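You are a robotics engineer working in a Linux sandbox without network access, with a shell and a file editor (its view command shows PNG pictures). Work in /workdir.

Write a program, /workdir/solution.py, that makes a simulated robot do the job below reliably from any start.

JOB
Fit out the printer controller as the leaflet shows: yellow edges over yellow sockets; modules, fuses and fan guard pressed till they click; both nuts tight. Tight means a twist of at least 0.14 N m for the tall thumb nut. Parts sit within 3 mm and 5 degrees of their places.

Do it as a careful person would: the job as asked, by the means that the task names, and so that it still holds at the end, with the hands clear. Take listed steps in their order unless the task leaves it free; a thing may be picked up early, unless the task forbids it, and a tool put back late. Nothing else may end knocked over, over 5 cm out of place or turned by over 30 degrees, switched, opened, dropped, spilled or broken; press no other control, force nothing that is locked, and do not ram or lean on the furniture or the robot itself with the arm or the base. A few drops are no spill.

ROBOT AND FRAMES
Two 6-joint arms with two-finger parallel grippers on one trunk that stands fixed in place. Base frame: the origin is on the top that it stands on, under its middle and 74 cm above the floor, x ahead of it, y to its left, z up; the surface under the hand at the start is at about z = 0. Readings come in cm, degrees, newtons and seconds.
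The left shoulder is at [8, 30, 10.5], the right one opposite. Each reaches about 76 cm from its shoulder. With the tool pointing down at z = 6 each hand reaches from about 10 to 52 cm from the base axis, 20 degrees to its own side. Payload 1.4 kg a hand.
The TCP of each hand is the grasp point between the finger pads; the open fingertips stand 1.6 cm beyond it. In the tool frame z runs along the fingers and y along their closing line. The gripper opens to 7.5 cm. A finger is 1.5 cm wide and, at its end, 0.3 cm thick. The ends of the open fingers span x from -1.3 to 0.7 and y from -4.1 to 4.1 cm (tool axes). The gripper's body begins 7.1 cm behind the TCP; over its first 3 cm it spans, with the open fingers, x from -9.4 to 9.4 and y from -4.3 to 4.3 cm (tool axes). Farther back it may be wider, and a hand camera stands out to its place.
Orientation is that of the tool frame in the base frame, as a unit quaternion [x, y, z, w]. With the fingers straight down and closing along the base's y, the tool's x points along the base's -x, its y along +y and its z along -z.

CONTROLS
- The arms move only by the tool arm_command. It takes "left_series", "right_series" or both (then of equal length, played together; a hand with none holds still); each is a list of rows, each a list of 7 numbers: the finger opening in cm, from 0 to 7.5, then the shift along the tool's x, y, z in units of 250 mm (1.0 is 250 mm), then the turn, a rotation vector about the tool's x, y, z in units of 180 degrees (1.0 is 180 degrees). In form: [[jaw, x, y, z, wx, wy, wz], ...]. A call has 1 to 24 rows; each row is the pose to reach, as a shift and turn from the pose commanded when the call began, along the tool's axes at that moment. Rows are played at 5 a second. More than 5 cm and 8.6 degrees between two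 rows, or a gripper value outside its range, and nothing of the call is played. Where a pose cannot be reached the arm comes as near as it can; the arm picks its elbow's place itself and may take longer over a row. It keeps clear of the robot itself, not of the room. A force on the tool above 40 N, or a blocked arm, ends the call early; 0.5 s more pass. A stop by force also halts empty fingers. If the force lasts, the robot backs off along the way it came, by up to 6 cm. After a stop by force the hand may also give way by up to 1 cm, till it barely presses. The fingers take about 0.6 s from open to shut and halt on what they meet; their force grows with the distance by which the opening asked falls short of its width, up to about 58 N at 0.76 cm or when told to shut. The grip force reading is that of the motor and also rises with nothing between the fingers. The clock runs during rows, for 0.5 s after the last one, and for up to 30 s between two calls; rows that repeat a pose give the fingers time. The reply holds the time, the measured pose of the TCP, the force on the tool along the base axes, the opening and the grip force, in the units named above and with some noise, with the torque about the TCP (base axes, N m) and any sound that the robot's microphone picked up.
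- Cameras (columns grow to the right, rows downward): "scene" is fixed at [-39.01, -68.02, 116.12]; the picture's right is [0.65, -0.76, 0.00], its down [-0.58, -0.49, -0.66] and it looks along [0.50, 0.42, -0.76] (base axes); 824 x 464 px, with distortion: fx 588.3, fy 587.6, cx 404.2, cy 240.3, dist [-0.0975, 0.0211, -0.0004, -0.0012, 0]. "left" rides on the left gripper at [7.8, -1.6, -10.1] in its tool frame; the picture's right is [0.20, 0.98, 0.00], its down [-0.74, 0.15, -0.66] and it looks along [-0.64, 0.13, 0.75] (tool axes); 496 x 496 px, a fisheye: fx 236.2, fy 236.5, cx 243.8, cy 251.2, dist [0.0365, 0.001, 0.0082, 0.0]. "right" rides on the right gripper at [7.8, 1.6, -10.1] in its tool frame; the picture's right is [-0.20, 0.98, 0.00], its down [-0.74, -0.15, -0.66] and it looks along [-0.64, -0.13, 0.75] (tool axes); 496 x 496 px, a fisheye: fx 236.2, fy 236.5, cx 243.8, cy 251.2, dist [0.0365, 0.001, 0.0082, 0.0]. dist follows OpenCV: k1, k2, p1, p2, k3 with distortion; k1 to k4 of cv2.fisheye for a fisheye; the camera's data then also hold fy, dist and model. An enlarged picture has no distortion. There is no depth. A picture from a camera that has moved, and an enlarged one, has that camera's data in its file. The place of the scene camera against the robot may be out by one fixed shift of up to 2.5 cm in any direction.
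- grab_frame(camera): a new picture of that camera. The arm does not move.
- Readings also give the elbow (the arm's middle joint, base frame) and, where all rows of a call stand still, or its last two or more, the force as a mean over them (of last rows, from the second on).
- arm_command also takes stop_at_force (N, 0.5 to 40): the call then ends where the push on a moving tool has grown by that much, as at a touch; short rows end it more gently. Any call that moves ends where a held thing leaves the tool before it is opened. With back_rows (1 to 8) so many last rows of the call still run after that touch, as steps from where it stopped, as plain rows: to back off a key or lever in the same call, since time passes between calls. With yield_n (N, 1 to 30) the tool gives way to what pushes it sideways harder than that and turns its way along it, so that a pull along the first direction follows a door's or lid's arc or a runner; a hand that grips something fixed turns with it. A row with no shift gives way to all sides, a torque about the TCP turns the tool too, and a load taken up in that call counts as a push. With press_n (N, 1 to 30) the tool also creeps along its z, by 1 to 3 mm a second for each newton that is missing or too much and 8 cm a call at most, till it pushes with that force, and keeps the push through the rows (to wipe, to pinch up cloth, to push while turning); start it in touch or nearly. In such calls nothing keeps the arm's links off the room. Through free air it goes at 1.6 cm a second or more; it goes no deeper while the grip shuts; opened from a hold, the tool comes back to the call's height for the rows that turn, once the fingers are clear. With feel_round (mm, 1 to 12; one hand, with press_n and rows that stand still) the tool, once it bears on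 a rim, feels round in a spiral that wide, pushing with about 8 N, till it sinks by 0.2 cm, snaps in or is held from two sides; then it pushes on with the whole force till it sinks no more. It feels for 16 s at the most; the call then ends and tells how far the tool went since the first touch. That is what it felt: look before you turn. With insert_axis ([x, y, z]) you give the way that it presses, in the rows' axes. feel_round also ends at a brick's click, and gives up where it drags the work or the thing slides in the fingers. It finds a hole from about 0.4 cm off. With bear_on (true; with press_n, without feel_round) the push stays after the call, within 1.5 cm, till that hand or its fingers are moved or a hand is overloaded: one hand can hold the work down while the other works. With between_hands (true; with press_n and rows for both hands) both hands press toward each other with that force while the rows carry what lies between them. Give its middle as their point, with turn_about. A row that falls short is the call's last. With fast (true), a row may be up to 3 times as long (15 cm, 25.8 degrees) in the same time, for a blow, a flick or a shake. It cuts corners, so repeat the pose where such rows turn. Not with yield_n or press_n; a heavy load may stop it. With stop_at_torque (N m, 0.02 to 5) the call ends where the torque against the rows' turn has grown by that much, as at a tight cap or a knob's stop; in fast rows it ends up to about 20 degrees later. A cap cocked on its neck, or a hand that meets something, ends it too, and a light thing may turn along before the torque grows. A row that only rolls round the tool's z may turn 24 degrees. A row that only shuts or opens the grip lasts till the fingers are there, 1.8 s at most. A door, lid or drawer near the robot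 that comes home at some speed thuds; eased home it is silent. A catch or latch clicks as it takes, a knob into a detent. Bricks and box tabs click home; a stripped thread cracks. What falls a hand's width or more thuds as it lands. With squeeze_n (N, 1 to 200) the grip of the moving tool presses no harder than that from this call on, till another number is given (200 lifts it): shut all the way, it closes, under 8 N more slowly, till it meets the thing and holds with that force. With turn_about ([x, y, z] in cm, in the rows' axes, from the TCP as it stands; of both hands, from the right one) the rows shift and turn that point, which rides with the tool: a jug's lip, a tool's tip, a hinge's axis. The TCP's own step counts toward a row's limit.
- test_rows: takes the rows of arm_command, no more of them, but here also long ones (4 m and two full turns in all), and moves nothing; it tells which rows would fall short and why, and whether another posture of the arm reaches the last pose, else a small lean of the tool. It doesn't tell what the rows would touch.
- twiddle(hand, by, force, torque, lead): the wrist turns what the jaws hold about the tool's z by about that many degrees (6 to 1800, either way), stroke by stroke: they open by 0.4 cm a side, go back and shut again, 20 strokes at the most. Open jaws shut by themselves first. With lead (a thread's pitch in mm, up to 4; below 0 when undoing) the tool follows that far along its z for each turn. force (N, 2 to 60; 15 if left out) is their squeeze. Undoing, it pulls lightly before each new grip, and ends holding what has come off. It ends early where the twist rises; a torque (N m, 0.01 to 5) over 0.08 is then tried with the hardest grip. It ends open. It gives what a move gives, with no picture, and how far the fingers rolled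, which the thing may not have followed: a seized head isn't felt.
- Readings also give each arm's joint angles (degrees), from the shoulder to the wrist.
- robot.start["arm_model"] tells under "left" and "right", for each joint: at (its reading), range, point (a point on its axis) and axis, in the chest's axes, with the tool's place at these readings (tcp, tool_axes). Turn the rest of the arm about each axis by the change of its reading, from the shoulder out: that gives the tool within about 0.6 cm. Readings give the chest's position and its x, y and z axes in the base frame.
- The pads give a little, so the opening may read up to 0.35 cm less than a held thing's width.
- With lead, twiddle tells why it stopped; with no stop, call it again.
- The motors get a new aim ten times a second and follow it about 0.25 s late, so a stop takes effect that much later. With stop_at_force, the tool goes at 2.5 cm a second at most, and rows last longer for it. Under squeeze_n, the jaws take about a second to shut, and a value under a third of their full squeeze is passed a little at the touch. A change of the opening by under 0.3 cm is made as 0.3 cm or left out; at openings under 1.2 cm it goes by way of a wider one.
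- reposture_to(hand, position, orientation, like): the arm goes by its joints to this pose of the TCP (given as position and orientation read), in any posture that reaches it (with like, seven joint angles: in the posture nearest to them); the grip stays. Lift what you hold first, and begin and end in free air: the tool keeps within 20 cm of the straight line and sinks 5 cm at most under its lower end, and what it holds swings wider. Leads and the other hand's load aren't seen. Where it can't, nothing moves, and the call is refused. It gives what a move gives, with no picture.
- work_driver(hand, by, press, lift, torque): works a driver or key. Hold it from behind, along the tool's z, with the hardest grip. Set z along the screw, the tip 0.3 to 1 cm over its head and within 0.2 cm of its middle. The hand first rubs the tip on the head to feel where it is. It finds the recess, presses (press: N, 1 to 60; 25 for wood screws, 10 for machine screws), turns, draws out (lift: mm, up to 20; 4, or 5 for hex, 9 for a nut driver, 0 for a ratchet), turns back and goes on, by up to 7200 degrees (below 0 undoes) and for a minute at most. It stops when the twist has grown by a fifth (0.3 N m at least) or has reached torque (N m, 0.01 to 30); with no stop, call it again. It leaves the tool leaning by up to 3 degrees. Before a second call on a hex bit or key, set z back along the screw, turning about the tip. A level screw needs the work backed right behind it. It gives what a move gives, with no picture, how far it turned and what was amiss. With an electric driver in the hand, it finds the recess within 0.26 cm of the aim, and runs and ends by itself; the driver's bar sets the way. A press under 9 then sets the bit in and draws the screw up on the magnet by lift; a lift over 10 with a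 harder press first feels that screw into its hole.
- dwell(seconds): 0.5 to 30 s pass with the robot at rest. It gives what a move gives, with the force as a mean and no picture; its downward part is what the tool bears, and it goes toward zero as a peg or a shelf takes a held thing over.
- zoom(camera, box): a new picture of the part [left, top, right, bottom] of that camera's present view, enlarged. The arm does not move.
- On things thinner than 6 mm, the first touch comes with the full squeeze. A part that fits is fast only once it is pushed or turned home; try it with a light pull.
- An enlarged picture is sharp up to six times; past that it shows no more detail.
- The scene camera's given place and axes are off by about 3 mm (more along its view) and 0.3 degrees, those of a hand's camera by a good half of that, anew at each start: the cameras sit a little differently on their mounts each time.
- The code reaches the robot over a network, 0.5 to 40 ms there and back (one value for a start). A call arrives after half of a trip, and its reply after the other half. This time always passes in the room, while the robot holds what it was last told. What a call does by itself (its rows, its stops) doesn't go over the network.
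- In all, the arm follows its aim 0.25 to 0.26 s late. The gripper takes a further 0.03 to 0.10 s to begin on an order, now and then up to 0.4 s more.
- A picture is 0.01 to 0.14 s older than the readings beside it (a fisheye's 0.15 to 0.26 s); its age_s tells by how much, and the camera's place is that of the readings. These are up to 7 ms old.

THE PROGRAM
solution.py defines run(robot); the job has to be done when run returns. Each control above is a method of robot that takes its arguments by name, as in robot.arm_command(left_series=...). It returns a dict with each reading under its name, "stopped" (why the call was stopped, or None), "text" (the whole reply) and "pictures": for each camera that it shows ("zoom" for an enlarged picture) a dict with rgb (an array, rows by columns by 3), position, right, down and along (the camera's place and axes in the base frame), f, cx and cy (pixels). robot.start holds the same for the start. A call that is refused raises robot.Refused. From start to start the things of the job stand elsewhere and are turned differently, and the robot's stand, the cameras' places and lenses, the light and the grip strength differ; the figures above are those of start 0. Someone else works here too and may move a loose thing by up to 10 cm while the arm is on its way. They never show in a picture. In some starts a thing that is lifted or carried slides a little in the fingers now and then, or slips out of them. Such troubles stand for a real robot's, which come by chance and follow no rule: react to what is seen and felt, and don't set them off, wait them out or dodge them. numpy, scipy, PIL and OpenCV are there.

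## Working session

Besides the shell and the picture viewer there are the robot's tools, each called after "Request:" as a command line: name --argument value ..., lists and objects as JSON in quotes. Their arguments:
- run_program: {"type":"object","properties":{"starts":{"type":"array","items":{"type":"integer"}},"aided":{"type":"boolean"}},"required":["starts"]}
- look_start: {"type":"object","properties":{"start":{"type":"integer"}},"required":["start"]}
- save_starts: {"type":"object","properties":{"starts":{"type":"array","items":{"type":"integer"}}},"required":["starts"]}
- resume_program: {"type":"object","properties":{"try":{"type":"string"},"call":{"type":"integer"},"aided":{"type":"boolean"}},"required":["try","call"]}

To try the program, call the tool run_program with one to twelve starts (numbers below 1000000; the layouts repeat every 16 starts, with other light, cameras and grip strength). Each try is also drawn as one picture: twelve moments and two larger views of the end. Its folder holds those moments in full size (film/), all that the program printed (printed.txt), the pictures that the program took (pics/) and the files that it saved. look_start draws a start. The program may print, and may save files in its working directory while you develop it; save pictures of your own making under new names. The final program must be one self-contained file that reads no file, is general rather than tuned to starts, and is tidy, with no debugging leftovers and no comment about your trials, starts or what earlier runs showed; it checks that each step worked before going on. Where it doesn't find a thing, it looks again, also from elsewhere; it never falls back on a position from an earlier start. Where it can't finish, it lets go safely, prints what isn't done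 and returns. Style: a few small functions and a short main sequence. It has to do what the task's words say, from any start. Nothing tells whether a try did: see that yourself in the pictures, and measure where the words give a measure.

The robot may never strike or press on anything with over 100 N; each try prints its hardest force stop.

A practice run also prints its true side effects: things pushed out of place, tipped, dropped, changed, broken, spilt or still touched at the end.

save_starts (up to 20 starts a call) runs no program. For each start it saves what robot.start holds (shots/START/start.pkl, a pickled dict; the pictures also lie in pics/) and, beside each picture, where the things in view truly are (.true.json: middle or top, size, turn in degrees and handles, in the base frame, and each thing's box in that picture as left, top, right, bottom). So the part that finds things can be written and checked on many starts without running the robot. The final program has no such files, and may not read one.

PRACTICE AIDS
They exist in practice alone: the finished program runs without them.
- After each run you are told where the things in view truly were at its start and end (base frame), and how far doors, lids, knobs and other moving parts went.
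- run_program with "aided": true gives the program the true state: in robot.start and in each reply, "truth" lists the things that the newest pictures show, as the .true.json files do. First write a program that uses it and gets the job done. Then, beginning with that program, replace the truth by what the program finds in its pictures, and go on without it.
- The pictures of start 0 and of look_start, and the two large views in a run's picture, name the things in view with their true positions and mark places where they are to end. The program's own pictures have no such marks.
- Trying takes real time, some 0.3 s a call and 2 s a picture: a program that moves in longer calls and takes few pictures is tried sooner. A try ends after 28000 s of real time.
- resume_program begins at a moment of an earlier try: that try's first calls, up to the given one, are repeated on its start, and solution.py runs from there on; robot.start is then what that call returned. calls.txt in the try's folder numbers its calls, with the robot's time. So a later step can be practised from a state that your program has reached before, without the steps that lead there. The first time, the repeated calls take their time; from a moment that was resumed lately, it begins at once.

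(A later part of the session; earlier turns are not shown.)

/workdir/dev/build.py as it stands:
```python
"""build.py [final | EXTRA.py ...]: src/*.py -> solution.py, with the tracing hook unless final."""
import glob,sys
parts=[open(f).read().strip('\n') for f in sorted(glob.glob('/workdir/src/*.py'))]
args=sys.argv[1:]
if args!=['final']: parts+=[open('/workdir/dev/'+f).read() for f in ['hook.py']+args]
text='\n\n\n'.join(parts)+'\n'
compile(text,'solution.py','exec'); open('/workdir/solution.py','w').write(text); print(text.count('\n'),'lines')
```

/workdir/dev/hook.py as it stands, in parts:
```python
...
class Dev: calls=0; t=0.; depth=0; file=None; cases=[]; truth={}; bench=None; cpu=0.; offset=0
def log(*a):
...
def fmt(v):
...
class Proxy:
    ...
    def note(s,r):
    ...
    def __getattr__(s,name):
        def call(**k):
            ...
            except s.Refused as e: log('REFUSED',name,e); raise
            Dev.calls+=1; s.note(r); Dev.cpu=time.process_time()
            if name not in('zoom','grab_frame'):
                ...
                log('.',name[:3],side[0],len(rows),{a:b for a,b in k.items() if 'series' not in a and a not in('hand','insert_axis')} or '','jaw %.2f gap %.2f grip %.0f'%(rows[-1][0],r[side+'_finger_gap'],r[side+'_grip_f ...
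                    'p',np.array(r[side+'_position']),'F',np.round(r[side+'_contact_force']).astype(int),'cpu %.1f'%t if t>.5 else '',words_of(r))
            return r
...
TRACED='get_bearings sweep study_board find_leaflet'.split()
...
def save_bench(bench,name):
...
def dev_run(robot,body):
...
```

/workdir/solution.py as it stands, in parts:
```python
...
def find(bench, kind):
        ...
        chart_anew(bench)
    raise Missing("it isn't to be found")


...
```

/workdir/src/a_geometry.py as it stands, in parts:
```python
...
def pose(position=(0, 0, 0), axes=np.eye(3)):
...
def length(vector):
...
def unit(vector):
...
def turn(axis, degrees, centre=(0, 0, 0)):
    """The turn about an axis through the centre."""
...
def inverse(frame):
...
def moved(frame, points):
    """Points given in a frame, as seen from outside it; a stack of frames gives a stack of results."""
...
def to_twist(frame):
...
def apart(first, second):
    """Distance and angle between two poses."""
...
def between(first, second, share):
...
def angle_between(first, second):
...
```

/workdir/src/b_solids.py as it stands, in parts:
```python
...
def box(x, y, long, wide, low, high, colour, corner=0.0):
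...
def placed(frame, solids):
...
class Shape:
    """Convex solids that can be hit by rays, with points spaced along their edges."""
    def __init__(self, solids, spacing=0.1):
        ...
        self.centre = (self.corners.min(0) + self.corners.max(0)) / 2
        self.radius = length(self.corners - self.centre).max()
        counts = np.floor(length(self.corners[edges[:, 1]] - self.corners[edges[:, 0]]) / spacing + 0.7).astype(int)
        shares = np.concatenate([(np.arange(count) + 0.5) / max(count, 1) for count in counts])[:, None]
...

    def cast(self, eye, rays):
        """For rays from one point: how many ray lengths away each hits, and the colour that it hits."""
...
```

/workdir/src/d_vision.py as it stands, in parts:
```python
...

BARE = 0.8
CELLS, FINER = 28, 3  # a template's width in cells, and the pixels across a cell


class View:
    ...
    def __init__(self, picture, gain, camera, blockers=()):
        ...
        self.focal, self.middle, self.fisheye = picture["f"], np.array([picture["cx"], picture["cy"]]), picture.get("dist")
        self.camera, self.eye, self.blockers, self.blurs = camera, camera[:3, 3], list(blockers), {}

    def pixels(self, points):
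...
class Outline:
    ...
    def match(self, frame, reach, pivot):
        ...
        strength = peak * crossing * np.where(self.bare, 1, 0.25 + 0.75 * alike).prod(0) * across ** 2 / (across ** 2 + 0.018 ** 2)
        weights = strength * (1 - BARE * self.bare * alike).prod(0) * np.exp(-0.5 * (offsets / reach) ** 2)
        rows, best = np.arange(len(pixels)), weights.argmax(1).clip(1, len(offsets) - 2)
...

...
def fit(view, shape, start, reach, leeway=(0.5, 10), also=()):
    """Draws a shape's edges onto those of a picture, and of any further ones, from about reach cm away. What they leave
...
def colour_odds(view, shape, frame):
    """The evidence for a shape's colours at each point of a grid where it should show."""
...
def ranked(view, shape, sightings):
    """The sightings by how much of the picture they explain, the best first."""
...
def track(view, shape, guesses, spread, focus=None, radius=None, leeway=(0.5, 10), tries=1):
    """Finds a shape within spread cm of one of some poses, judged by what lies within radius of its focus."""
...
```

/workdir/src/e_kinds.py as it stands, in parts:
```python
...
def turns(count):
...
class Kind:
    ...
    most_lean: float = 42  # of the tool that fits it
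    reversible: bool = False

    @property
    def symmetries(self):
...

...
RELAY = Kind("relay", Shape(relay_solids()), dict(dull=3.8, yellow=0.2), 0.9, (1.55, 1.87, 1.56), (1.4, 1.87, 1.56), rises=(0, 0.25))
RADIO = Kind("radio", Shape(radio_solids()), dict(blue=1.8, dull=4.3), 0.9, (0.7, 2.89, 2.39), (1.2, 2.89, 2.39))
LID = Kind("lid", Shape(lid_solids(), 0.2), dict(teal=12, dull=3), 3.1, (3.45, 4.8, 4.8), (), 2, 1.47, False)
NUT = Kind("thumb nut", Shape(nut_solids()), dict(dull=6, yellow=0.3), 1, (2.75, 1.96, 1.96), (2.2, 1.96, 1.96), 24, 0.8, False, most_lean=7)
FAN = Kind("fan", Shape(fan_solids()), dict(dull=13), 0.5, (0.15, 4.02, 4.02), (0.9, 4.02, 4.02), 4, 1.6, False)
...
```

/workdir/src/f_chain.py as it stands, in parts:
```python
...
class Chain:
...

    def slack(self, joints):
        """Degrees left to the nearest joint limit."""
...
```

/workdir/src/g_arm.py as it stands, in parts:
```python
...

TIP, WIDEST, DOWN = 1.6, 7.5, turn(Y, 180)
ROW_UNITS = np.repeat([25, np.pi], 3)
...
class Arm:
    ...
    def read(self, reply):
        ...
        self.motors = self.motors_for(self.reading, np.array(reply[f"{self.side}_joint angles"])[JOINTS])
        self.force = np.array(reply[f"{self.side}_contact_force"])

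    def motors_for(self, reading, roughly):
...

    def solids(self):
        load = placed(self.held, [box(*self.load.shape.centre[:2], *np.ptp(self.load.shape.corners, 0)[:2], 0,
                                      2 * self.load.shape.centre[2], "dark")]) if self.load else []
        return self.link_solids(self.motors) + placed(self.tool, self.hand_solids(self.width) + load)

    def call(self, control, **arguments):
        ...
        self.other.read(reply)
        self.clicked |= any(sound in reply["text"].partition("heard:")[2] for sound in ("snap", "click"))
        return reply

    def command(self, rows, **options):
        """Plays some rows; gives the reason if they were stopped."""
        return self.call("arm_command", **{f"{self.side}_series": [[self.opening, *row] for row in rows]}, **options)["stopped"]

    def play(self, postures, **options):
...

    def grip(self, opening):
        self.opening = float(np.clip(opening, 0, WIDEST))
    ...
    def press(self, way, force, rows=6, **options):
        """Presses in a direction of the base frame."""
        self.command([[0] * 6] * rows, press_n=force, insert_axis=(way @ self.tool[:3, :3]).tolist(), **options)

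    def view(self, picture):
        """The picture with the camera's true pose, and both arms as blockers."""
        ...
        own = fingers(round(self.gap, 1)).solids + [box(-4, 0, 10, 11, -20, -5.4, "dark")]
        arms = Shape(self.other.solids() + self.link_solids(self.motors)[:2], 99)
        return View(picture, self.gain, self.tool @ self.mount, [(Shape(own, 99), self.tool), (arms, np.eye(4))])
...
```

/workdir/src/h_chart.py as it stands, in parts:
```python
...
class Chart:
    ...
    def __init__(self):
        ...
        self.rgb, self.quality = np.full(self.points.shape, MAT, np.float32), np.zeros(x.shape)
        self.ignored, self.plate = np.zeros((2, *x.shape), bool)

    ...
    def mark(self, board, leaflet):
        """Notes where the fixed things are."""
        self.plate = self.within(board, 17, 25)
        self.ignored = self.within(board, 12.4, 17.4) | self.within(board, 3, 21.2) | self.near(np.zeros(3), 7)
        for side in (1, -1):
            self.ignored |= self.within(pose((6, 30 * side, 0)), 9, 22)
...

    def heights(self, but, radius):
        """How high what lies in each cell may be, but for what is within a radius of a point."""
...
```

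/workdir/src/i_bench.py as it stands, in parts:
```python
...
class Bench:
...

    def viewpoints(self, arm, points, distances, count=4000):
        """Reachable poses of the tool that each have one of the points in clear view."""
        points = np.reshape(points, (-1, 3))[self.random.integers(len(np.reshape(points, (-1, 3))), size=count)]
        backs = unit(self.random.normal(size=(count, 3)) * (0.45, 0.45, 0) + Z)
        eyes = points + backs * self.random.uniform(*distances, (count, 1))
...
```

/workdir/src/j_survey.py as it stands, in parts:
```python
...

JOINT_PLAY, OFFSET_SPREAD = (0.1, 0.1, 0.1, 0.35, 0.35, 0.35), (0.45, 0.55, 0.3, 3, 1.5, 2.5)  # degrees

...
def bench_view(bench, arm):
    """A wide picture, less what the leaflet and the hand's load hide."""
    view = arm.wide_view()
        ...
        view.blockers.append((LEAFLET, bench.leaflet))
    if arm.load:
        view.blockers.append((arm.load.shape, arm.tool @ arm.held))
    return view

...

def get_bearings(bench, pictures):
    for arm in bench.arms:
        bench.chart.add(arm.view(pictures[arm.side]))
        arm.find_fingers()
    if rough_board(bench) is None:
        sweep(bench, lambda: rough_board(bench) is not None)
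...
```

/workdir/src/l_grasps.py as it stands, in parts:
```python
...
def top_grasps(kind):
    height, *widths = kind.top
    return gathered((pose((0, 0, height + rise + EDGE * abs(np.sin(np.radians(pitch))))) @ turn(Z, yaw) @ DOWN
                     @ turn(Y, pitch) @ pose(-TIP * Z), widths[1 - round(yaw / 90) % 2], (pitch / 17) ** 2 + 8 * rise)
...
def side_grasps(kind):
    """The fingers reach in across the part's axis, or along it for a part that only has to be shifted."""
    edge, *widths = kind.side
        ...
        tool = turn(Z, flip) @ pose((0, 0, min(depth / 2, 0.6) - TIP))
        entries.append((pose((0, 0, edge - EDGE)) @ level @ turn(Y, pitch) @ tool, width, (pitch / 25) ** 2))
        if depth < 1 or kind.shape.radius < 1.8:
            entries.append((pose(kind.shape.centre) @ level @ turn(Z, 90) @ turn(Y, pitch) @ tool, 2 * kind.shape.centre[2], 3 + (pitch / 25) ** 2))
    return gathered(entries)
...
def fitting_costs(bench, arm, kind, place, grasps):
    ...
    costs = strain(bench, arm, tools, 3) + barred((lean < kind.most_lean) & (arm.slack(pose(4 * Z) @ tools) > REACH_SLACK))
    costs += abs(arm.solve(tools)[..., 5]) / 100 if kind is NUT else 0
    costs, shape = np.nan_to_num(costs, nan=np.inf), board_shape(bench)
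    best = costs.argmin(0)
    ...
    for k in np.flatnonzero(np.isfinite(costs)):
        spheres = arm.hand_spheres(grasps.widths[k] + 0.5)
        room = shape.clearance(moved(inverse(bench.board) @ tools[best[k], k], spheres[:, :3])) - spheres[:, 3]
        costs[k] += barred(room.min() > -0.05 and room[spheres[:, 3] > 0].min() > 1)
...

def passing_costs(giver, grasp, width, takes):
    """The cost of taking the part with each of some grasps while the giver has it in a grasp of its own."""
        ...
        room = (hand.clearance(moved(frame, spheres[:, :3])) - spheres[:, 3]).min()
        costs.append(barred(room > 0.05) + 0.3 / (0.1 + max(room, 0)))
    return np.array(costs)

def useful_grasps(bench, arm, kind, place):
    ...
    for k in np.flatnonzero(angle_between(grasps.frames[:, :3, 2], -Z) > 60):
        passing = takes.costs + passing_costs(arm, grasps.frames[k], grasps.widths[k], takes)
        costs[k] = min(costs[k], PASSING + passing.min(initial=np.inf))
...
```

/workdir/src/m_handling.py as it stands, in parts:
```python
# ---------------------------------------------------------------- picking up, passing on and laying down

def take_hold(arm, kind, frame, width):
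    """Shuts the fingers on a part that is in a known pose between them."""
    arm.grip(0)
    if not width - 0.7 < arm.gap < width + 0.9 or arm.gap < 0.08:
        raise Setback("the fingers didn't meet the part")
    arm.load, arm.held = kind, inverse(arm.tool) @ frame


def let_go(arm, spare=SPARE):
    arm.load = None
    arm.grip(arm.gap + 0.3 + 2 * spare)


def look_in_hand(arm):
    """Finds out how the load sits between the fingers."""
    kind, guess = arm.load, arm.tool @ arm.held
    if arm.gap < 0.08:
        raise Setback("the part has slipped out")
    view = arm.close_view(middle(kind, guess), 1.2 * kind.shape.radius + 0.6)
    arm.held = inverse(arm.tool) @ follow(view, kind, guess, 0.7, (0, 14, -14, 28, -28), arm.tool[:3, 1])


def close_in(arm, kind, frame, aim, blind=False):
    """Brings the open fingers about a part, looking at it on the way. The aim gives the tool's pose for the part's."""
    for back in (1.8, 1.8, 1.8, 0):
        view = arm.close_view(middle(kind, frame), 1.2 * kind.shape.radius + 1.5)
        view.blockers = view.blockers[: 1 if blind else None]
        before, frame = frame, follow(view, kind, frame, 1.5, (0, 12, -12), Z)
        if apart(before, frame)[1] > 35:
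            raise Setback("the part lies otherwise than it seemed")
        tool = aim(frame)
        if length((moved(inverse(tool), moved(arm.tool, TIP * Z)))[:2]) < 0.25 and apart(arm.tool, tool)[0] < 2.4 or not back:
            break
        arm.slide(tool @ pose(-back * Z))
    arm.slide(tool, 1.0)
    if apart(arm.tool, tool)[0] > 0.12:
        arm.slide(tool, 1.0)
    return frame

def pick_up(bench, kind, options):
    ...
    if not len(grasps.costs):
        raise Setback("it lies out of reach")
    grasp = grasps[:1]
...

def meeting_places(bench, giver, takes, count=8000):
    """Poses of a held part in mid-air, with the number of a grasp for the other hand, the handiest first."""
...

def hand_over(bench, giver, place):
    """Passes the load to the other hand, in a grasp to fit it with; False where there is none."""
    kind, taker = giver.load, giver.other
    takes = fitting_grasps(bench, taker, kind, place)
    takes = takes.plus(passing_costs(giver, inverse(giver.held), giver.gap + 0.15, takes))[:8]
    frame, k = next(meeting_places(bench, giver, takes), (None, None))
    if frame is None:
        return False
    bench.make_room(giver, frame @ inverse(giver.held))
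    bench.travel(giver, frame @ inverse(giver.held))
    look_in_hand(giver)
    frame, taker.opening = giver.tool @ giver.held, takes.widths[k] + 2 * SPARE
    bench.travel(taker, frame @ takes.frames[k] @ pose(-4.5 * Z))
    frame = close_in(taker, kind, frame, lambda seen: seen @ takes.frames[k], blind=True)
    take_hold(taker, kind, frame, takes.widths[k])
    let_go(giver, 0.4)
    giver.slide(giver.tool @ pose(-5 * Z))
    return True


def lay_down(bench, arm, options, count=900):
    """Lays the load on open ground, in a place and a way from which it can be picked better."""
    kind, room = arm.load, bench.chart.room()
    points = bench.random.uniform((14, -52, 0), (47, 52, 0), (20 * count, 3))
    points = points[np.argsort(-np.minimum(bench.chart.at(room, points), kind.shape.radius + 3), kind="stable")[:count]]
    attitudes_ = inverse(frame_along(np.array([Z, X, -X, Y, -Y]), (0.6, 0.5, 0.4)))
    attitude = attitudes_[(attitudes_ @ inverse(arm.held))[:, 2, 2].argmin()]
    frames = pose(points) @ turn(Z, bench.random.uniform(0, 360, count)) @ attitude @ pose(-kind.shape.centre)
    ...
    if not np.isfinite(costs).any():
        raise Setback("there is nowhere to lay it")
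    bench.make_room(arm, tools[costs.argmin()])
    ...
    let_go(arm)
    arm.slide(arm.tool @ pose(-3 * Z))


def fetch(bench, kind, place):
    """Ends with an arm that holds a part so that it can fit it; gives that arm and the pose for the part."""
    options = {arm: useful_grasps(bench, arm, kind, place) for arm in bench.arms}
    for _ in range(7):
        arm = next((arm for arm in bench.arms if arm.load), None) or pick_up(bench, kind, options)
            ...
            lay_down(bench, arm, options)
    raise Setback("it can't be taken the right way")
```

```bash
cd /workdir; cp -r src dev/src_before_refactor; python - <<'EOF'
import re
def sub(f,a,b,n=1):
    s=open('src/'+f).read(); assert s.count(a)>=1,(f,a); assert n==0 or s.count(a)==n,(f,a,s.count(a)); open('src/'+f,'w').write(s.replace(a,b))
# vision
sub('d_vision.py','''BARE = 0.8
CELLS, FINER = 28, 3  # a template's width in cells, and the pixels across a cell
''','''CELLS, FINER = 28, 3  # a template's width in cells, and the pixels across a cell
OVERRUN = 0.8  # how much less an outer edge counts where the shape's own colour goes on beyond it
''')
sub('d_vision.py','(1 - BARE * self.bare','(1 - OVERRUN * self.bare')
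sub('d_vision.py','''        self.camera, self.eye, self.blockers, self.blurs = camera, camera[:3, 3], list(blockers), {}
''','''        self.camera, self.blockers, self.blurs = camera, list(blockers), {}

    @property
    def eye(self):
        return self.camera[:3, 3]
''')
# kinds
sub('e_kinds.py','0.9, (0.7, 2.89, 2.39), (1.2, 2.89, 2.39))','0.9, (0.35, 2.89, 2.39), (1.2, 2.89, 2.39), rises=(0, 0.35))')
sub('e_kinds.py','(2.75, 1.96, 1.96), (2.2, 1.96, 1.96)','(2.9, 1.92, 1.92), (2.2, 1.92, 1.92)')
# arm
sub('g_arm.py','''    def solids(self):
        load = placed(self.held, [box(*self.load.shape.centre[:2], *np.ptp(self.load.shape.corners, 0)[:2], 0,
                                      2 * self.load.shape.centre[2], "dark")]) if self.load else []
        return self.link_solids(self.motors) + placed(self.tool, self.hand_solids(self.width) + load)
''','''    def bare_solids(self):
        return self.link_solids(self.motors) + placed(self.tool, self.hand_solids(self.width))

    def solids(self):
        return self.bare_solids() + (placed(self.part, [self.load.shape.bounds]) if self.load else [])

    @property
    def part(self):
        """The pose of the load."""
        return self.tool @ self.held
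''')
sub('g_arm.py','arms = Shape(self.other.solids() +','arms = Shape(self.other.bare_solids() +')
sub('b_solids.py','''        self.radius = length(self.corners - self.centre).max()
''','''        self.radius, self.sizes = length(self.corners - self.centre).max(), np.ptp(self.corners, axis=0)
        self.bounds = box(*self.centre[:2], *self.sizes[:2], self.corners[:, 2].min(), self.corners[:, 2].max(), "dark")
''')
# chart
sub('h_chart.py','''        self.ignored, self.plate = np.zeros((2, *x.shape), bool)''','''        self.ignored, self.plate, self.tray = np.zeros((3, *x.shape), bool)''')
sub('h_chart.py','''        self.plate = self.within(board, 17, 25)
        self.ignored = self.within(board, 12.4, 17.4) | self.within(board, 3, 21.2) | self.near(np.zeros(3), 7)
''','''        self.plate, self.tray = self.within(board, 17, 25), self.within(board, 11, 16)
        self.ignored = self.within(board, 12.4, 17.4) | self.within(board, 3, 21.2) | self.near(np.zeros(3), 7)
''')
sub('h_chart.py','''    def heights(self, but, radius):''','''    def ground(self, point, radius):
        """The height of the highest thing that a part may rest on about a point."""
        return np.max([0.4 * self.plate, 0.6 * self.colours["pad"], 6.5 * self.tray], 0)[self.near(point, radius)].max(initial=0)

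    def heights(self, but, radius):''')
# bench
sub('i_bench.py','''    def viewpoints(self, arm, points, distances, count=4000):''','''    def viewpoints(self, arm, points, distances, slant=0.45, count=4000):''')
sub('i_bench.py','(0.45, 0.45, 0) + Z)','(slant, slant, 0) + Z)')
sub('j_survey.py','(0.1, 0.1, 0.1, 0.35, 0.35, 0.35)','(0.12, 0.12, 0.12, 0.2, 0.2, 0.2)')
sub('j_survey.py','''    """A wide picture, less what the leaflet and the hand's load hide."""''','''    """A wide picture, less what the leaflet and the hands' loads hide."""''')
sub('j_survey.py','''    if arm.load:
        view.blockers.append((arm.load.shape, arm.tool @ arm.held))
''','''    view.blockers += [(each.load.shape, each.part) for each in bench.arms if each.load]
''')
# grasps
sub('l_grasps.py','''gathered((pose((0, 0, height + rise''','''gathered((pose((*kind.shape.centre[:2], height + rise''')
sub('l_grasps.py','''    """The fingers reach in across the part's axis, or along it for a part that only has to be shifted."""''','''    """The fingers reach in from a side of the part, or from under it; or they only take it by its ends, to shift it."""''')
sub('l_grasps.py','''        entries.append((pose((0, 0, edge - EDGE)) @ level @ turn(Y, pitch) @ tool, width, (pitch / 25) ** 2))
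''','''        entries.append((pose((*kind.shape.centre[:2], edge - EDGE)) @ level @ turn(Y, pitch) @ tool, width, (pitch / 25) ** 2))
        if not flip:
            entries.append((pose((*kind.shape.centre[:2], edge)) @ turn(Z, 90 * quarter) @ turn(Y, pitch) @ pose(-TIP * Z), depth, 2 + (pitch / 17) ** 2))
''')
sub('l_grasps.py','2 * kind.shape.centre[2], 3 +','kind.shape.sizes[2], 3 +')
sub('l_grasps.py','''        spheres = arm.hand_spheres(grasps.widths[k] + 0.5)
''','''        spheres = np.concatenate([arm.hand_spheres(grasps.widths[k] + spare) for spare in (-0.1, 0.5)])
''')
sub('l_grasps.py','''    costs += abs(arm.solve(tools)[..., 5]) / 100 if kind is NUT else 0
''','''    costs += abs(arm.solve(tools)[..., 5] + 45) / 100 if kind is NUT else 0
''')
sub('l_grasps.py','''def passing_costs(giver, grasp, width, takes):''','''def hidden_share(obstacles, eye, kind, frame):
    """How much of a part is hidden from an eye."""
    points = moved(frame, kind.shape.points[:: len(kind.shape.points) // 40])
    return np.mean(obstacles.cast(eye, points - eye)[0] < 1)


def passing_costs(giver, kind, grasp, width, takes):''')
sub('l_grasps.py','''        costs.append(barred(room > 0.05) + 0.3 / (0.1 + max(room, 0)))
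''','''        hidden = hidden_share(hand, moved(frame, giver.other.mount[:3, 3] - 2 * Z), kind, np.eye(4))
        costs.append(barred(room > 0.05) + 0.3 / (0.1 + max(room, 0)) + 6 * hidden ** 2)
''')
sub('l_grasps.py','passing_costs(arm, grasps.frames[k]','passing_costs(arm, kind, grasps.frames[k]')
EOF
python -c "
import pickle;s=pickle.load(open('shots/0/start.pkl','rb'));print(s['arm_model']['left']['range'],s['arm_model']['left']['axis'],s['arm_model']['right']['axis'])"; ls runs/015_start3 | head -20; dev/lg 015_start3 228 275 '~|=' 260 | head -50
```

```text
[[-148.0, 173.0], [-88.0, 118.0], [0.0, 0.0], [2.0, 175.0], [-88.0, 88.0], [2.0, 178.0], [-118.0, 118.0]] [[0.0, 0.0, -1.0], [0.0048, 1.0, 0.0], [0.0, 0.0, 0.0], [0.0048, 1.0, 0.0], [0.0048, 1.0, 0.0], [1.0, -0.0048, 0.0072], [-0.0071, 0.008, 0.9999]] [[0.0, 0.0, 1.0], [-0.0047, 1.0, 0.0], [0.0, 0.0, 0.0], [-0.0047, 1.0, 0.0], [-0.0047, 1.0, 0.0], [-1.0, -0.0047, -0.0084], [0.0083, 0.0075, -0.9999]]
bench10_132.pkl
bench11_239.pkl
bench12_389.pkl
bench13_421.pkl
bench9_52.pkl
calls.txt
cases.pkl
film
film.png
log.txt
my
pics
printed.txt
solution.py
228 miss [ .13 -0. .32] [ 0. .86 -.07] held [-.03 -.05 4.35 z(-.03 .02 -1.00)]
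229 . twi l 1 {'by': 1080, 'lead': .8, 'torque': .25, 'force': 20} j.00 g7.34 f0 p [34.64 10.49 6.35] F [0 0 0] fingers rolled: 599.0 | strokes: 6
229 t: 424.4
231 . twi l 1 {'by': 1080, 'lead': .8, 'torque': .25, 'force': 20} j.00 g2.96 f0 p [33.84 9.71 6. ] F [-2 3 -1] fingers rolled: 153.0 | strokes: 5 | stopped: the twist at the wrist rose to the torque asked for
231 t: 474.4
233 . twi l 1 {'by': 1080, 'lead': .8, 'torque': .25, 'force': 20} j.00 g4.83 f0 p [33.54 10.82 6.17] F [-2 5 0] fingers rolled: 160.0 | strokes: 5 | stopped: the twist at the wrist rose to the torque asked for
233 t: 532.6
235 . twi l 1 {'by': 1080, 'lead': .8, 'torque': .25, 'force': 20} j.00 g2.94 f0 p [34.12 10.24 5.93] F [-1 3 -2] fingers rolled: 79.0 | strokes: 3 | stopped: the twist at the wrist rose to the torque asked for
235 t: 566.5
237 l 2 j3.74 g3.73 f0 p [33.96 10.55 5.99] F [-3 3 0] 
238 l 4 j3.74 g3.74 f0 p [33.94 9.63 8.96] F [ 1 0 -1] 
239 final [-.09 -.10 -.12 z(-.01 -.01 1.00)]
239 STEP 11
239 fetch thumb nut (0, -9.20, 2.30)
239 pick_up thumb nut 
239 find thumb nut
239 inspect right thumb nut [50.5 -9.75 .6 ]
239 park left
240 l 14 j3.74 g3.74 f0 p [33.63 30.09 17.55] F [2 0 1] 
241 l 13 j3.74 g3.74 f0 p [27.35 39.43 21.04] F [1 0 2] 
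242 r 22 j2.91 g2.91 f0 p [46.05 -9.52 11.4 ] F [-2 -1 -1] 
243 identify right thumb nut [50.75 -9.5 .6 ]
244 inspect left thumb nut [20.25 5.75 .6 ]
244 park right
245 r 22 j2.91 g2.91 f0 p [ 27.13 -39.21 21.49] F [1 0 1] 
246 l 19 j3.74 g3.74 f0 p [21.86 5.7 11.3 ] F [-1 2 0] 
247 identify left thumb nut [20.25 5.75 .6 ]
248 inspect left thumb nut [53. 29. .6]
249 l 10 j3.74 g3.74 f0 p [46.91 24.55 12.07] F [0 0 1] 
250 identify left thumb nut [52.75 29.25 .6 ]
251 inspect left thumb nut [18.5 17.75 .6 ]
252 l 9 j3.74 g3.74 f0 p [18.22 18.19 11. ] F [1 0 1] 
253 identify left thumb nut [18.25 17.5 .6 ]
254 inspect right thumb nut [ 33.5 -41.75 .6 ]
255 r 9 j2.91 g2.91 f0 p [ 34.85 -41.26 11.6 ] F [0 0 0] 
256 identify right thumb nut [ 34. -41.75 .6 ]
257 inspect left thumb nut [44.5 70.75 .6 ]
258 l 19 j3.74 g3.74 f0 p [43.06 66.48 10.76] F [-3 -4 -2] 
259 identify left thumb nut [44.5 70.75 .6 ]
260 inspect right thumb nut [ 25.5 -74. .6]
261 r 10 j2.91 g2.91 f0 p [ 27.11 -71.63 11.18] F [-1 3 -1] 
262 identify right thumb nut [ 25.5 -74. .6]
263 inspect left thumb nut [33.25 72. .6 ]
264 l 5 j3.74 g3.74 f0 p [34.14 69.16 10.84] F [-2 -3 -1] 
265 identify left thumb nut [33.25 72. .6 ]
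266 inspect left thumb nut [24.25 73.75 .6 ]
267 l 8 j3.74 g3.74 f0 p [27.17 70.46 11.75] F [3 4 1] 
268 identify left thumb nut [24.25 73.75 .6 ]
269 chart_anew 
269 sweep 
```

```bash
cd /workdir; python - <<'EOF'
def sub(f,a,b,n=1):
    s=open('src/'+f).read(); assert s.count(a)>=1,(f,a); assert n==0 or s.count(a)==n,(f,a,s.count(a)); open('src/'+f,'w').write(s.replace(a,b))
sub('f_chain.py','''    def slack(self, joints):''','''    def roll(self, joints):
        """The last joint's angle, counted about the tool's z."""
        return joints[..., 5] * np.sign(self.axes[5] @ self.rest_tool[:3, 2])

    def slack(self, joints):''')
sub('l_grasps.py','abs(arm.solve(tools)[..., 5] + 45) / 100','abs(arm.chain.roll(arm.solve(tools)) + 70) / 100')
sub('g_arm.py','''TIP, WIDEST, DOWN = 1.6, 7.5, turn(Y, 180)''','''TIP, WIDEST, EMPTY, DOWN = 1.6, 7.5, 0.12, turn(Y, 180)''')
sub('g_arm.py','''        self.clicked |= any(sound in reply["text"].partition("heard:")[2] for sound in ("snap", "click"))
        return reply
''','''        self.clicked |= any(sound in reply["text"].partition("heard:")[2] for sound in ("snap", "click"))
        return reply

    def check_load(self):
        if self.gap < EMPTY:
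            raise Setback("the part has slipped out")
''')
sub('g_arm.py','''    def grip(self, opening):''','''    def back_off(self, distance):
        """Draws the hand back along its fingers, or as much of the way as it can."""
        for share in (1, 0.7, 0.4):
            with contextlib.suppress(NoWay):
                return self.slide(self.tool @ pose(-share * distance * Z))

    def grip(self, opening):''')
sub('g_arm.py','''        self.command([[0] * 6] * rows, press_n=force, insert_axis=(way @ self.tool[:3, :3]).tolist(), **options)
''','''        self.command([[0] * 6] * rows, press_n=force, insert_axis=(way @ self.tool[:3, :3]).tolist(), **options)
        self.check_load()
''')
sub('g_arm.py','''        self.force = np.array(reply[f"{self.side}_contact_force"])
''','''        self.twist = np.array(reply[f"{self.side}_moment"]) @ axes[:, 2]
''')
EOF
cat > src/k_finding.py <<'EOF'
# ---------------------------------------------------------------- finding a part

SURE, LIKELY, SEEN = 0.42, 0.3, 0.25  # shares of a part's edges that show: beyond doubt, enough to name it, enough to follow it


def middle(kind, frame):
    return moved(frame, kind.shape.centre)


def look_at(bench, arm, point, distances=(20, 33)):
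    """Brings a camera near a point, somewhat aslant, and takes what it shows into the chart."""
    if abs(point[1] - arm.other.tool[1, 3]) < 45:
        bench.park(arm.other)
    tools = bench.viewpoints(arm, point, distances)
    rays = (tools @ arm.mount)[:, :3, 3] - point
    bench.go_to_best(arm, tools, bench.effort(arm, tools) + length(rays) / 3 + abs(angle_between(rays, Z) - 25) / 8)
    bench.chart.add(bench_view(bench, arm))


def grounded(bench, kind, eye, frame):
    """A pose slid along the line of sight till the part rests on what is under it."""
    centre, lowest = middle(kind, frame), moved(frame, kind.shape.corners)[:, 2].min()
    rise = np.clip(lowest, -0.1, bench.chart.ground(centre, kind.shape.radius) + 0.1) - lowest
    return pose((centre - eye) * rise / (centre - eye)[2]) @ frame


def is_loose(bench, kind, eye, frame):
    """Whether a part could be lying like this, and isn't one of those that have been fitted."""
    fitted = [moved(bench.board, place) for _, place in bench.fitted]
    return (apart(frame, grounded(bench, kind, eye, frame))[0] < 0.07 * length(frame[:3, 3] - eye)
            and all(length(frame[:3, 3] - place) > 0.8 for place in fitted))


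def identify(bench, arm, kind, point):
    """The kind of the part at a point, which is thought to be of the kind given, and its pose; or None, None."""
    view, best = arm.close_view(point, 1.2 * kind.shape.radius + 2), (0, None, None)
    rivals = [other for other in KINDS if other is not kind and {kind, other} <= next((group for group in ALIKE if kind in group), set())]
    for other in [kind, *rivals]:
        centre = point + (other.lying_height - 0.6) * Z
        seen = search(view, other.shape, centre, other.symmetries, 0.8 + 0.15 * other.shape.radius)
        odds = colour_odds(view, other.shape, seen.frame)
        if seen.share > LIKELY and odds.mean() > 0.3 and is_loose(bench, other, view.eye, seen.frame):
            likes = grounded(bench, other, view.eye, seen.frame) @ other.likenesses
            best = max(best, (seen.share * odds.mean() * other.shape.radius, other, likes[likes[:, 2, 2].argmax()]), key=lambda entry: entry[0])
    return best[1:]


def inspect(bench, arm, kind, point):
    """Looks for a part about a point; gives its pose, or None. What else is found there is noted."""
    look_at(bench, arm, point, (30, 40) if kind is LID else (20, 33))
    nearby = [spot for spot in bench.chart.spots(kind) if length(spot[:2] - point[:2]) < 2 + 0.3 * kind.shape.radius]
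    point = min(nearby, key=lambda spot: length(spot - point), default=point)
    found, frame = identify(bench, arm, kind, point)
    bench.note(point if found is None else middle(found, frame) - (found.lying_height - 0.6) * Z, found)
    return frame if found is kind else None


def leads(bench, kind):
    """Points to look at: where the kind was seen, then likely spots that haven't been looked at."""
    spots = [spot for spot in bench.chart.spots(kind) if all(length(spot[:2] - point[:2]) > 2.2 for point, _ in bench.notes)]
    return [point for point, found in bench.notes[::-1] if found is kind] + spots


def find(bench, kind):
    """A loose part's pose, and the arm that saw it."""
    for _ in range(3):
        for _ in range(9):
            points = leads(bench, kind)
            if not points:
                break
            arm = bench.nearest(points[0])
            bench.note(points[0], None)
            with contextlib.suppress(NoWay):
                frame = inspect(bench, arm, kind, points[0])
                if frame is not None:
                    return arm, frame
        chart_anew(bench)
    raise Missing("it isn't to be found")


def follow(view, kind, guess, spread, tilts=(0,), axis=Y):
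    """A part's pose near a guess, which may be out by some tilts about an axis of the base frame."""
    guesses = turn(axis, np.array(tilts, float), middle(kind, guess)) @ guess
    seen = track(view, kind.shape, guesses, spread, tries=min(3, len(tilts)))
    if seen.share < SURE:
        seen = ranked(view, kind.shape, [seen, search(view, kind.shape, middle(kind, guess), kind.symmetries, spread)])[0]
    if kind.ways_round == 1:
        turned = fit(view, kind.shape, seen.frame @ turn(Z, 180, kind.shape.centre * (0, 1, 0)), 0.1)
        seen = turned if turned.share > seen.share + 0.06 else seen
    if seen.share < SEEN or colour_odds(view, kind.shape, seen.frame).mean() < 0.15:
        raise Setback("the part is out of sight")
    likes = seen.frame @ kind.likenesses
    return likes[apart(likes, guess)[1].argmin()]
EOF
python - <<'EOF'
s=open('/workdir/src/m_handling.py').read()
head='''# ---------------------------------------------------------------- picking up, passing on and laying down

def squared(kind, held):
    """How a part sits between the fingers once they have turned it square and pushed it to their middle."""
    closing = held[1, :3]
    face = np.eye(3)[abs(closing).argmax()] * np.sign(closing)
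    face = held[:3, :3] @ (unit(closing * (1, 1, 0)) if kind is NUT and not face[2] else face)
    centre = middle(kind, held)
    return pose(-centre[1] * Y) @ turn(np.cross(face, Y), angle_between(face, Y), centre) @ held


def let_go(arm, spare=SPARE):
    arm.load = None
    arm.grip(arm.gap + 0.3 + 2 * spare)


def look_in_hand(arm):
    """Finds out how the load sits between the fingers."""
    arm.check_load()
    view = arm.close_view(middle(arm.load, arm.part), 1.2 * arm.load.shape.radius + 0.6)
    arm.held = inverse(arm.tool) @ follow(view, arm.load, arm.part, 0.7, (0, 14, -14, 28, -28), arm.tool[:3, 1])


def close_in(arm, kind, frame, aim, judged):
    """Brings the open fingers about a part, looking at it on the way. Aim gives the tool's pose for the part's, and
    judged gives the part's pose for the one that it seems to have from an eye."""
    for back in (1.8, 1.8, 1.8, 0):
        view = arm.close_view(middle(kind, frame), 1.2 * kind.shape.radius + 1.5)
        before, frame = frame, judged(view.eye, follow(view, kind, frame, 1.5, (0, 12, -12), Z))
        if apart(before, frame)[1] > 35:
            raise Setback("the part lies otherwise than it seemed")
        tool = aim(frame)
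        if length((moved(inverse(tool), moved(arm.tool, TIP * Z)))[:2]) < 0.25 and apart(arm.tool, tool)[0] < 2.4 or not back:
            break
        arm.slide(tool @ pose(-back * Z))
    arm.settle(tool, 0.12, 2)
    return frame


def take_hold(arm, kind, frame, width, aim, judged):
    """Closes in on a part and shuts the fingers on it. Where that fails the hand is open and drawn back."""
    opening = arm.opening
    try:
        frame = close_in(arm, kind, frame, aim, judged)
        arm.grip(0)
        if not max(width - 0.7, EMPTY) < arm.gap < width + 0.9:
            raise Setback("the fingers didn't meet the part")
    except Setback:
        arm.grip(opening)
        arm.back_off(4)
        raise
    arm.load, arm.held = kind, squared(kind, inverse(arm.tool) @ frame)


def pick_up(bench, kind, options):
    """Finds a part and lifts it with the arm and grasp that serve best. That grasp then counts as a little worse."""
    arm, frame = find(bench, kind)
    choices = [(each, picking_grasps(bench, each, kind, frame, options[each])) for each in bench.arms]
    arm, grasps = min(choices, key=lambda choice: choice[1].costs.min(initial=np.inf) - 0.5 * (choice[0] is arm))
    if not len(grasps.costs):
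        raise Setback("it lies out of reach")
    grasp = grasps[:1]
    options[arm] = options[arm].plus(3.0 * (apart(options[arm].frames, grasp.frames[0])[1] < 15))

    def aim(seen):
        return picking_poses(kind, seen, grasp, 3.0)[0][0]

    bench.make_room(arm, aim(frame))
    arm.opening = min(grasp.widths[0] + 2 * SPARE, WIDEST)
    bench.travel(arm, aim(frame) @ pose(-3 * Z))
    take_hold(arm, kind, frame, grasp.widths[0], aim, functools.partial(grounded, bench, kind))
    bench.chart.clear(middle(kind, arm.part), kind.shape.radius + 1.2)
    bench.forget(middle(kind, arm.part))
    arm.slide(pose(3 * Z) @ arm.tool)
    return arm


'''
mid=s[s.index('def meeting_places'):s.index('def hand_over')]
ho='''def hand_over(bench, giver, place):
    """Passes the load to the other hand, in a grasp to fit it with; False where there is none."""
    kind, taker = giver.load, giver.other
    takes = fitting_grasps(bench, taker, kind, place)
    takes = takes.plus(passing_costs(giver, kind, inverse(giver.held), giver.gap + 0.15, takes) + bench.random.uniform(0, 0.5, len(takes.costs)))[:8]
    frame, k = next(meeting_places(bench, giver, takes), (None, None))
    if frame is None:
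        return False

    def judged(eye, seen):
        """The giver knows better how the part is turned, and about as well how far away it is."""
        ray, shift = unit(middle(kind, seen) - eye), middle(kind, seen) - middle(kind, giver.part)
        attitude = between(giver.part, seen, 0.3 if apart(giver.part, seen)[1] < 35 else 1)
        return pose(middle(kind, seen) - middle(kind, attitude) - ray * (shift @ ray - np.clip(0.5 * shift @ ray, -0.2, 0.2))) @ attitude

    bench.make_room(giver, frame @ inverse(giver.held))
    bench.travel(giver, frame @ inverse(giver.held))
    look_in_hand(giver)
    taker.opening = takes.widths[k] + 2 * SPARE
    bench.travel(taker, giver.part @ takes.frames[k] @ pose(-4.5 * Z))
    take_hold(taker, kind, giver.part, takes.widths[k], lambda seen: seen @ takes.frames[k], judged)
    let_go(giver, 0.4)
    giver.back_off(5)
    return True


'''
tail=s[s.index('def lay_down'):]
tail=tail.replace('arm.tool @ arm.held','arm.part').replace('    arm.slide(arm.tool @ pose(-3 * Z))\n','    arm.back_off(3)\n')
tail=tail.replace('def fetch(bench, kind, place):','def fetch(bench, kind, place, options):').replace('    options = {arm: useful_grasps(bench, arm, kind, place) for arm in bench.arms}\n','')
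tail=tail.replace('bench.note(middle(kind, arm.part), kind)','bench.note(np.r_[middle(kind, arm.part)[:2], 0.6], kind)')
open('/workdir/src/m_handling.py','w').write(head+mid+ho+tail)
EOF
cat > src/n_fitting.py <<'EOF'
# ---------------------------------------------------------------- fitting a part

TIGHT, STROKE = 0.26, 100  # the twist that a nut is given (N m); how far the wrist rolls to either side for it (degrees)


class Fitting:
    """One arm fits its load to a goal on the board, and the other watches from the side. Poses that are sighted are
    in the fitting arm's own reckoning."""

    def __init__(self, bench, arm, goal):
        self.bench, self.arm, self.kind, self.watching = bench, arm, arm.load, False
        self.place, self.goal, self.part = inverse(bench.board) @ goal, goal, arm.part

    @property
    def miss(self):
        """How far the part is beside its goal and above it, and by how many degrees it is turned from it."""
        shift, axis = (inverse(self.goal) @ self.part)[:3, 3], self.part[:3, 2]
        return length(shift[:2]), shift[2], angle_between(axis, self.goal[:3, 2]) if self.kind is NUT else apart(self.part, self.goal)[1]

    def post_watcher(self):
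        bench, arm, watcher = self.bench, self.arm, self.arm.other
        entering = self.goal @ pose(self.kind.entry * Z)
        centre, tool = middle(self.kind, entering), entering @ inverse(arm.held)
        tools = bench.viewpoints(watcher, centre, np.add((19, 36), self.kind.shape.radius), 1.0, 8000)
        tools = tools[bench.gaps(watcher, watcher.solve(tools), arm.solids()) > 4.5]
        rays = (tools @ watcher.mount)[:, :3, 3] - centre
        costs = bench.effort(watcher, tools) / 2 + length(rays) / 4 + abs(angle_between(rays, (tool @ arm.mount)[:3, 3] - centre) - 85) / 7
        best = np.argsort(costs)[:80]
        obstacles = Shape(placed(tool, arm.hand_solids(arm.gap)) + arm.link_solids(arm.motors) + placed(bench.board, board_shape(bench).solids), 99)
        hidden = np.array([hidden_share(obstacles, centre + ray, self.kind, entering) for ray in rays[best]])
        with contextlib.suppress(NoWay):
            bench.go_to_best(watcher, tools[best], costs[best] + 20 * hidden)
            self.watching = True

    def board_in(self, view, part):
        """Where a picture shows the board, judged by what is about the goal."""
        view.blockers.append((self.kind.shape, part))
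        seen = track(view, board_shape(self.bench), [self.bench.board], 0.7, self.place[:3, 3] + 0.6 * Z, self.kind.shape.radius + 1.8, (0.5, 0.4))
        view.blockers.pop()
        return seen

    def sight(self):
        """Finds the part and its goal in close pictures from both hands."""
        arm, kind, radius = self.arm, self.kind, self.kind.shape.radius + 1.8
        part = arm.part if arm.load else self.part
        centre = (middle(kind, part) + self.goal[:3, 3] + kind.entry * Z) / 2
        view = arm.close_view(centre, radius)
        seen = fit(view, kind.shape, part, 0.12, (0.2, 3))
        part = seen.frame if seen.share > SURE - 0.08 else follow(view, kind, part, 0.5, (0, 12, -12), arm.tool[:3, 1])
        board = self.board_in(view, part)
        if board.share < SEEN:
            raise Setback("its place can't be made out")
        views = [view]
        if self.watching:
            side = arm.other.close_view(centre, radius)
            board_too = self.board_in(side, part)
            if board_too.share > SEEN:
                side.camera = board.frame @ inverse(board_too.frame) @ side.camera
                views.append(side)
        for each in views:
            each.blockers.append((board_shape(self.bench), board.frame @ pose(-0.03 * Z)))
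        self.goal, self.part = board.frame @ self.place, triangulate(kind, part, *views) if views[1:] else part
        arm.held = inverse(arm.tool) @ self.part
        return views

    def check_way_round(self, views):
        if self.kind.ways_round == 1:
            turned = self.part @ turn(Z, 180, self.kind.shape.centre * (0, 1, 0))
            if sum(colour_odds(view, self.kind.shape, turned).sum() - colour_odds(view, self.kind.shape, self.part).sum() for view in views) > 20:
                self.arm.held = inverse(self.arm.tool) @ turned
                raise Setback("its yellow edge is on the wrong side")

    def move_to(self, height):
        self.arm.slide(self.goal @ pose(height * Z) @ inverse(self.arm.held), 1.0)
        self.arm.check_load()

    def line_up(self):
        """Brings the part to just over its place."""
        for count in range(8):
            self.check_way_round(self.sight())
            beside, above, turned = self.miss
            if turned > 25:
                raise Setback("the part has turned in the fingers")
            if beside < 0.08 + 0.01 * count and above < self.kind.entry + 0.55 and turned < 1.5 + 0.3 * count:
                break
            self.move_to(self.kind.entry + 0.3)

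    def press_home(self):
        """Lets the part down into its place and, if it has gone in there, presses it home. Gives whether it is home."""
        arm, clicks, down = self.arm, self.kind.clicks, -self.goal[:3, 2]
        arm.clicked = False
        arm.press(down, 4, 6 if self.kind.entry < 1 else 12)
        self.sight()
        if self.miss[0] > 0.24:
            return False
        if self.miss[1] > self.kind.seating:
            arm.press(down, 15 if clicks else 8, feel_round=2)
        for force in (16, 28):
            if clicks and not arm.clicked:
                arm.press(down, force)
        arm.press(down, 1, 8)
        self.sight()
        return self.miss[0] < 0.24 and (arm.clicked if clicks else self.miss[1] < self.kind.seating)

    def screw_down(self):
        """Turns a nut stroke by stroke, till its twist rises."""
        arm = self.arm
        self.bench.park(arm.other)
        self.watching = False
        for _ in range(14):
            count = int((STROKE - arm.chain.roll(arm.motors)) / 10)
            rows = [[0, 0, 0, 0, 0, 10 * (k + 1) / 180] for k in range(count)]
            stopped = arm.command(rows, press_n=3, stop_at_torque=TIGHT, turn_about=(middle(NUT, arm.held) * (1, 1, 0)).tolist())
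            arm.check_load()
            arm.press(-Z, 1, 4)
            self.sight()
            if self.miss[0] > 0.3 or self.miss[2] > 10:
                raise Setback("the nut hasn't taken")
            if stopped:
                return
            self.shift_grip()
        raise Setback("the nut doesn't come tight")

    def shift_grip(self):
        """Opens the fingers, rolls them back about the nut and shuts them again."""
        arm = self.arm
        nut = self.goal @ pose(max(self.miss[1], 0) * Z)
        let_go(arm, 0.35)
        tools = nut @ top_grasps(NUT).frames[0] @ turns(72)
        tool = tools[np.nan_to_num(abs(arm.chain.roll(arm.solve(tools)) + STROKE), nan=360).argmin()]
        arm.play(arm.steps([arm.motors, arm.solve(tool)]))
        arm.settle(tool, 0.1, 1)
        arm.grip(0)
        arm.load, arm.held = NUT, squared(NUT, inverse(arm.tool) @ nut)
        arm.check_load()

    def carry_out(self):
        bench, arm, kind = self.bench, self.arm, self.kind
        bench.make_room(arm, self.goal @ inverse(arm.held))
        bench.travel(arm, self.goal @ pose((kind.entry + 1.8) * Z) @ inverse(arm.held))
        self.post_watcher()
        for _ in range(4):
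            self.line_up()
            if self.press_home():
                break
            arm.slide(pose((kind.entry + 1.0 - self.miss[1]) * Z) @ arm.tool)
        else:
            raise Setback("it doesn't go in")
        if kind is NUT:
            self.screw_down()
        let_go(arm, 0.25)
        arm.back_off(3)
        bench.note(middle(kind, self.part) - (kind.lying_height - 0.6) * Z, kind)
        self.sight()
        if self.miss[0] > 0.25 or self.miss[1] > 0.25 or self.miss[2] > 5:
            raise Setback("it hasn't stayed in its place")
        bench.forget(middle(kind, self.part))


def triangulate(kind, frame, view, side):
    """A pose that is known but for its distance from one camera, made good by a view from the side."""
    centre = middle(kind, frame)
    ray, other = unit(centre - view.eye), track(side, kind.shape, [frame], 0.8, leeway=(0.3, 2))
    across = ray - unit(centre - side.eye) * (ray @ unit(centre - side.eye))
    starts = [frame, pose(ray * ((middle(kind, other.frame) - centre) @ across) / (across @ across)) @ frame]
    return max((fit(view, kind.shape, start, 0.1, (0.3, 3), [side]) for start in starts), key=lambda sighting: sighting.weight).frame
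EOF
cat > src/o_main.py <<'EOF'
# ---------------------------------------------------------------- the job

def note_losses(bench):
    """A part that has slipped out is looked for under the hand that had it."""
    for arm in bench.arms:
        if arm.load:
            arm.grip(0)
            if arm.gap < EMPTY:
                bench.note(np.r_[middle(arm.load, arm.part)[:2], 0.6], arm.load)
                arm.load = None


def persist(bench, action, tries):
    """Does something, and takes it up again after each setback."""
    for _ in range(tries - 1):
        try:
            return action()
        except Setback:
            note_losses(bench)
    return action()


def do_step(bench, kind, place):
    options = {arm: useful_grasps(bench, arm, kind, place) for arm in bench.arms}
    persist(bench, lambda: Fitting(bench, *fetch(bench, kind, place, options)).carry_out(), 10)
    bench.fitted.append((kind, place))


def clear_hands(bench):
    """Lays down what is still held, and takes both hands away from the work."""
    note_losses(bench)
    for arm in bench.arms:
        with contextlib.suppress(Setback):
            if arm.load:
                persist(bench, lambda: arm.load and lay_down(bench, arm, {each: top_grasps(arm.load) for each in bench.arms}), 3)
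            persist(bench, lambda: bench.park(arm), 3)


def run(robot):
    bench = Bench(robot)
    try:
        first_look(bench, robot.start["pictures"])
        persist(bench, lambda: get_bearings(bench), 3)
        for kind, place in STEPS:
            do_step(bench, kind, place)
    except (Setback, Missing) as trouble:
        print(f"Stopped, as {trouble}. Not fitted:", ", ".join(kind.name for kind, _ in STEPS[len(bench.fitted):]))
    clear_hands(bench)
EOF
python - <<'EOF'
def sub(f,a,b,n=1):
    s=open('/workdir/src/'+f).read(); assert s.count(a)>=1,(f,a); assert n==0 or s.count(a)==n,(f,a,s.count(a)); open('/workdir/src/'+f,'w').write(s.replace(a,b))
sub('j_survey.py','''def get_bearings(bench, pictures):
    for arm in bench.arms:
        bench.chart.add(arm.view(pictures[arm.side]))
        arm.find_fingers()
''','''def first_look(bench, pictures):
    for arm in bench.arms:
        bench.chart.add(arm.view(pictures[arm.side]))
        arm.find_fingers()


def get_bearings(bench):
''')
sub('e_kinds.py','''    reversible: bool = False
''','''    reversible: bool = False
    seating: float = 0.35  # how far above its place it may be, once it has gone in
''')
sub('e_kinds.py','most_lean=7)','most_lean=7, seating=0.55)')
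sub('k_finding.py',"it isn't to be found","a part isn't to be found")
sub('m_handling.py',"it lies out of reach","a part lies out of reach")
sub('m_handling.py',"it can't be taken the right way","a part can't be taken the right way")
sub('m_handling.py',"there is nowhere to lay it","there is nowhere to lay a part")
EOF
cat > dev/r_full.py <<'EOF'
TRACED+='find inspect identify pick_up close_in take_hold look_in_hand hand_over lay_down fetch chart_anew Bench.park Fitting.carry_out Fitting.post_watcher Fitting.press_home Fitting.screw_down note_losses clear_hands'.split()
_sight=Fitting.sight
def _logged(s):
    v=_sight(s); m=to_twist(inverse(s.goal)@s.part); log('miss',m[:3],np.round(np.degrees(m[3:]),1),'views',len(v),'held',fmt(s.arm.held)); return v
Fitting.sight=_logged
_step=do_step
def do_step(bench,kind,place):
    n=len(bench.fitted); save_bench(bench,'bench%d_%d.pkl'%(n,Dev.calls)); log('STEP',n); _step(bench,kind,place); log('DONE',n)
_run=run
def run(robot): dev_run(robot,_run)
EOF
sed -i "s/            Dev.calls+=1; s.note(r)/            Dev.calls+=1; s.note(r)/; s/'F',np.round(r\[side+'_contact_force'\]).astype(int),/'F',np.round(r[side+'_contact_force']).astype(int),'M%.2f'%r[side+'_moment'][2] if 'stop_at_torque' in k else '',/" dev/hook.py
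python dev/build.py r_full.py
```

```text
2035 lines
```

```bash
cd /workdir; python - <<'EOF'
s=open('src/n_fitting.py').read()
a=s.index('    def board_in'); b=s.index('    def check_way_round')
s=s[:a]+'''    def board_view(self, arm, part):
        """A close picture of the goal, and where it shows the board; from then on the board counts as being in the way."""
        kind, shape, radius = self.kind, board_shape(self.bench), self.kind.shape.radius + 1.8
        view = arm.close_view((middle(kind, part) + self.goal[:3, 3] + kind.entry * Z) / 2, radius)
        view.blockers.append((kind.shape, part))
        seen = track(view, shape, [self.bench.board], 0.7, self.place[:3, 3] + 0.6 * Z, radius, (0.5, 0.4))
        view.blockers[-1] = (shape, seen.frame @ pose(-0.03 * Z))
        return view, seen

    def sight(self):
        """Finds the part and its goal in close pictures from both hands, and gives those."""
        arm, kind = self.arm, self.kind
        part = arm.part if arm.load else self.part
        view, board = self.board_view(arm, part)
        if board.share < SEEN:
            raise Setback("a part's place can't be made out")
        seen = fit(view, kind.shape, part, 0.12, (0.2, 3))
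        part, views = seen.frame if seen.share > SURE - 0.08 else follow(view, kind, part, 0.5, (0, 12, -12), arm.tool[:3, 1]), [view]
        if self.watching:
            side, board_too = self.board_view(arm.other, part)
            if board_too.share > SEEN:
                side.camera, side.blockers[-1] = board.frame @ inverse(board_too.frame) @ side.camera, view.blockers[-1]
                part, views = triangulate(kind, part, view, side), [view, side]
        self.goal, self.part, arm.held = board.frame @ self.place, part, inverse(arm.tool) @ part
        return views

'''+s[b:]
open('src/n_fitting.py','w').write(s)
EOF
python dev/build.py r_full.py
```

```text
2030 lines
```

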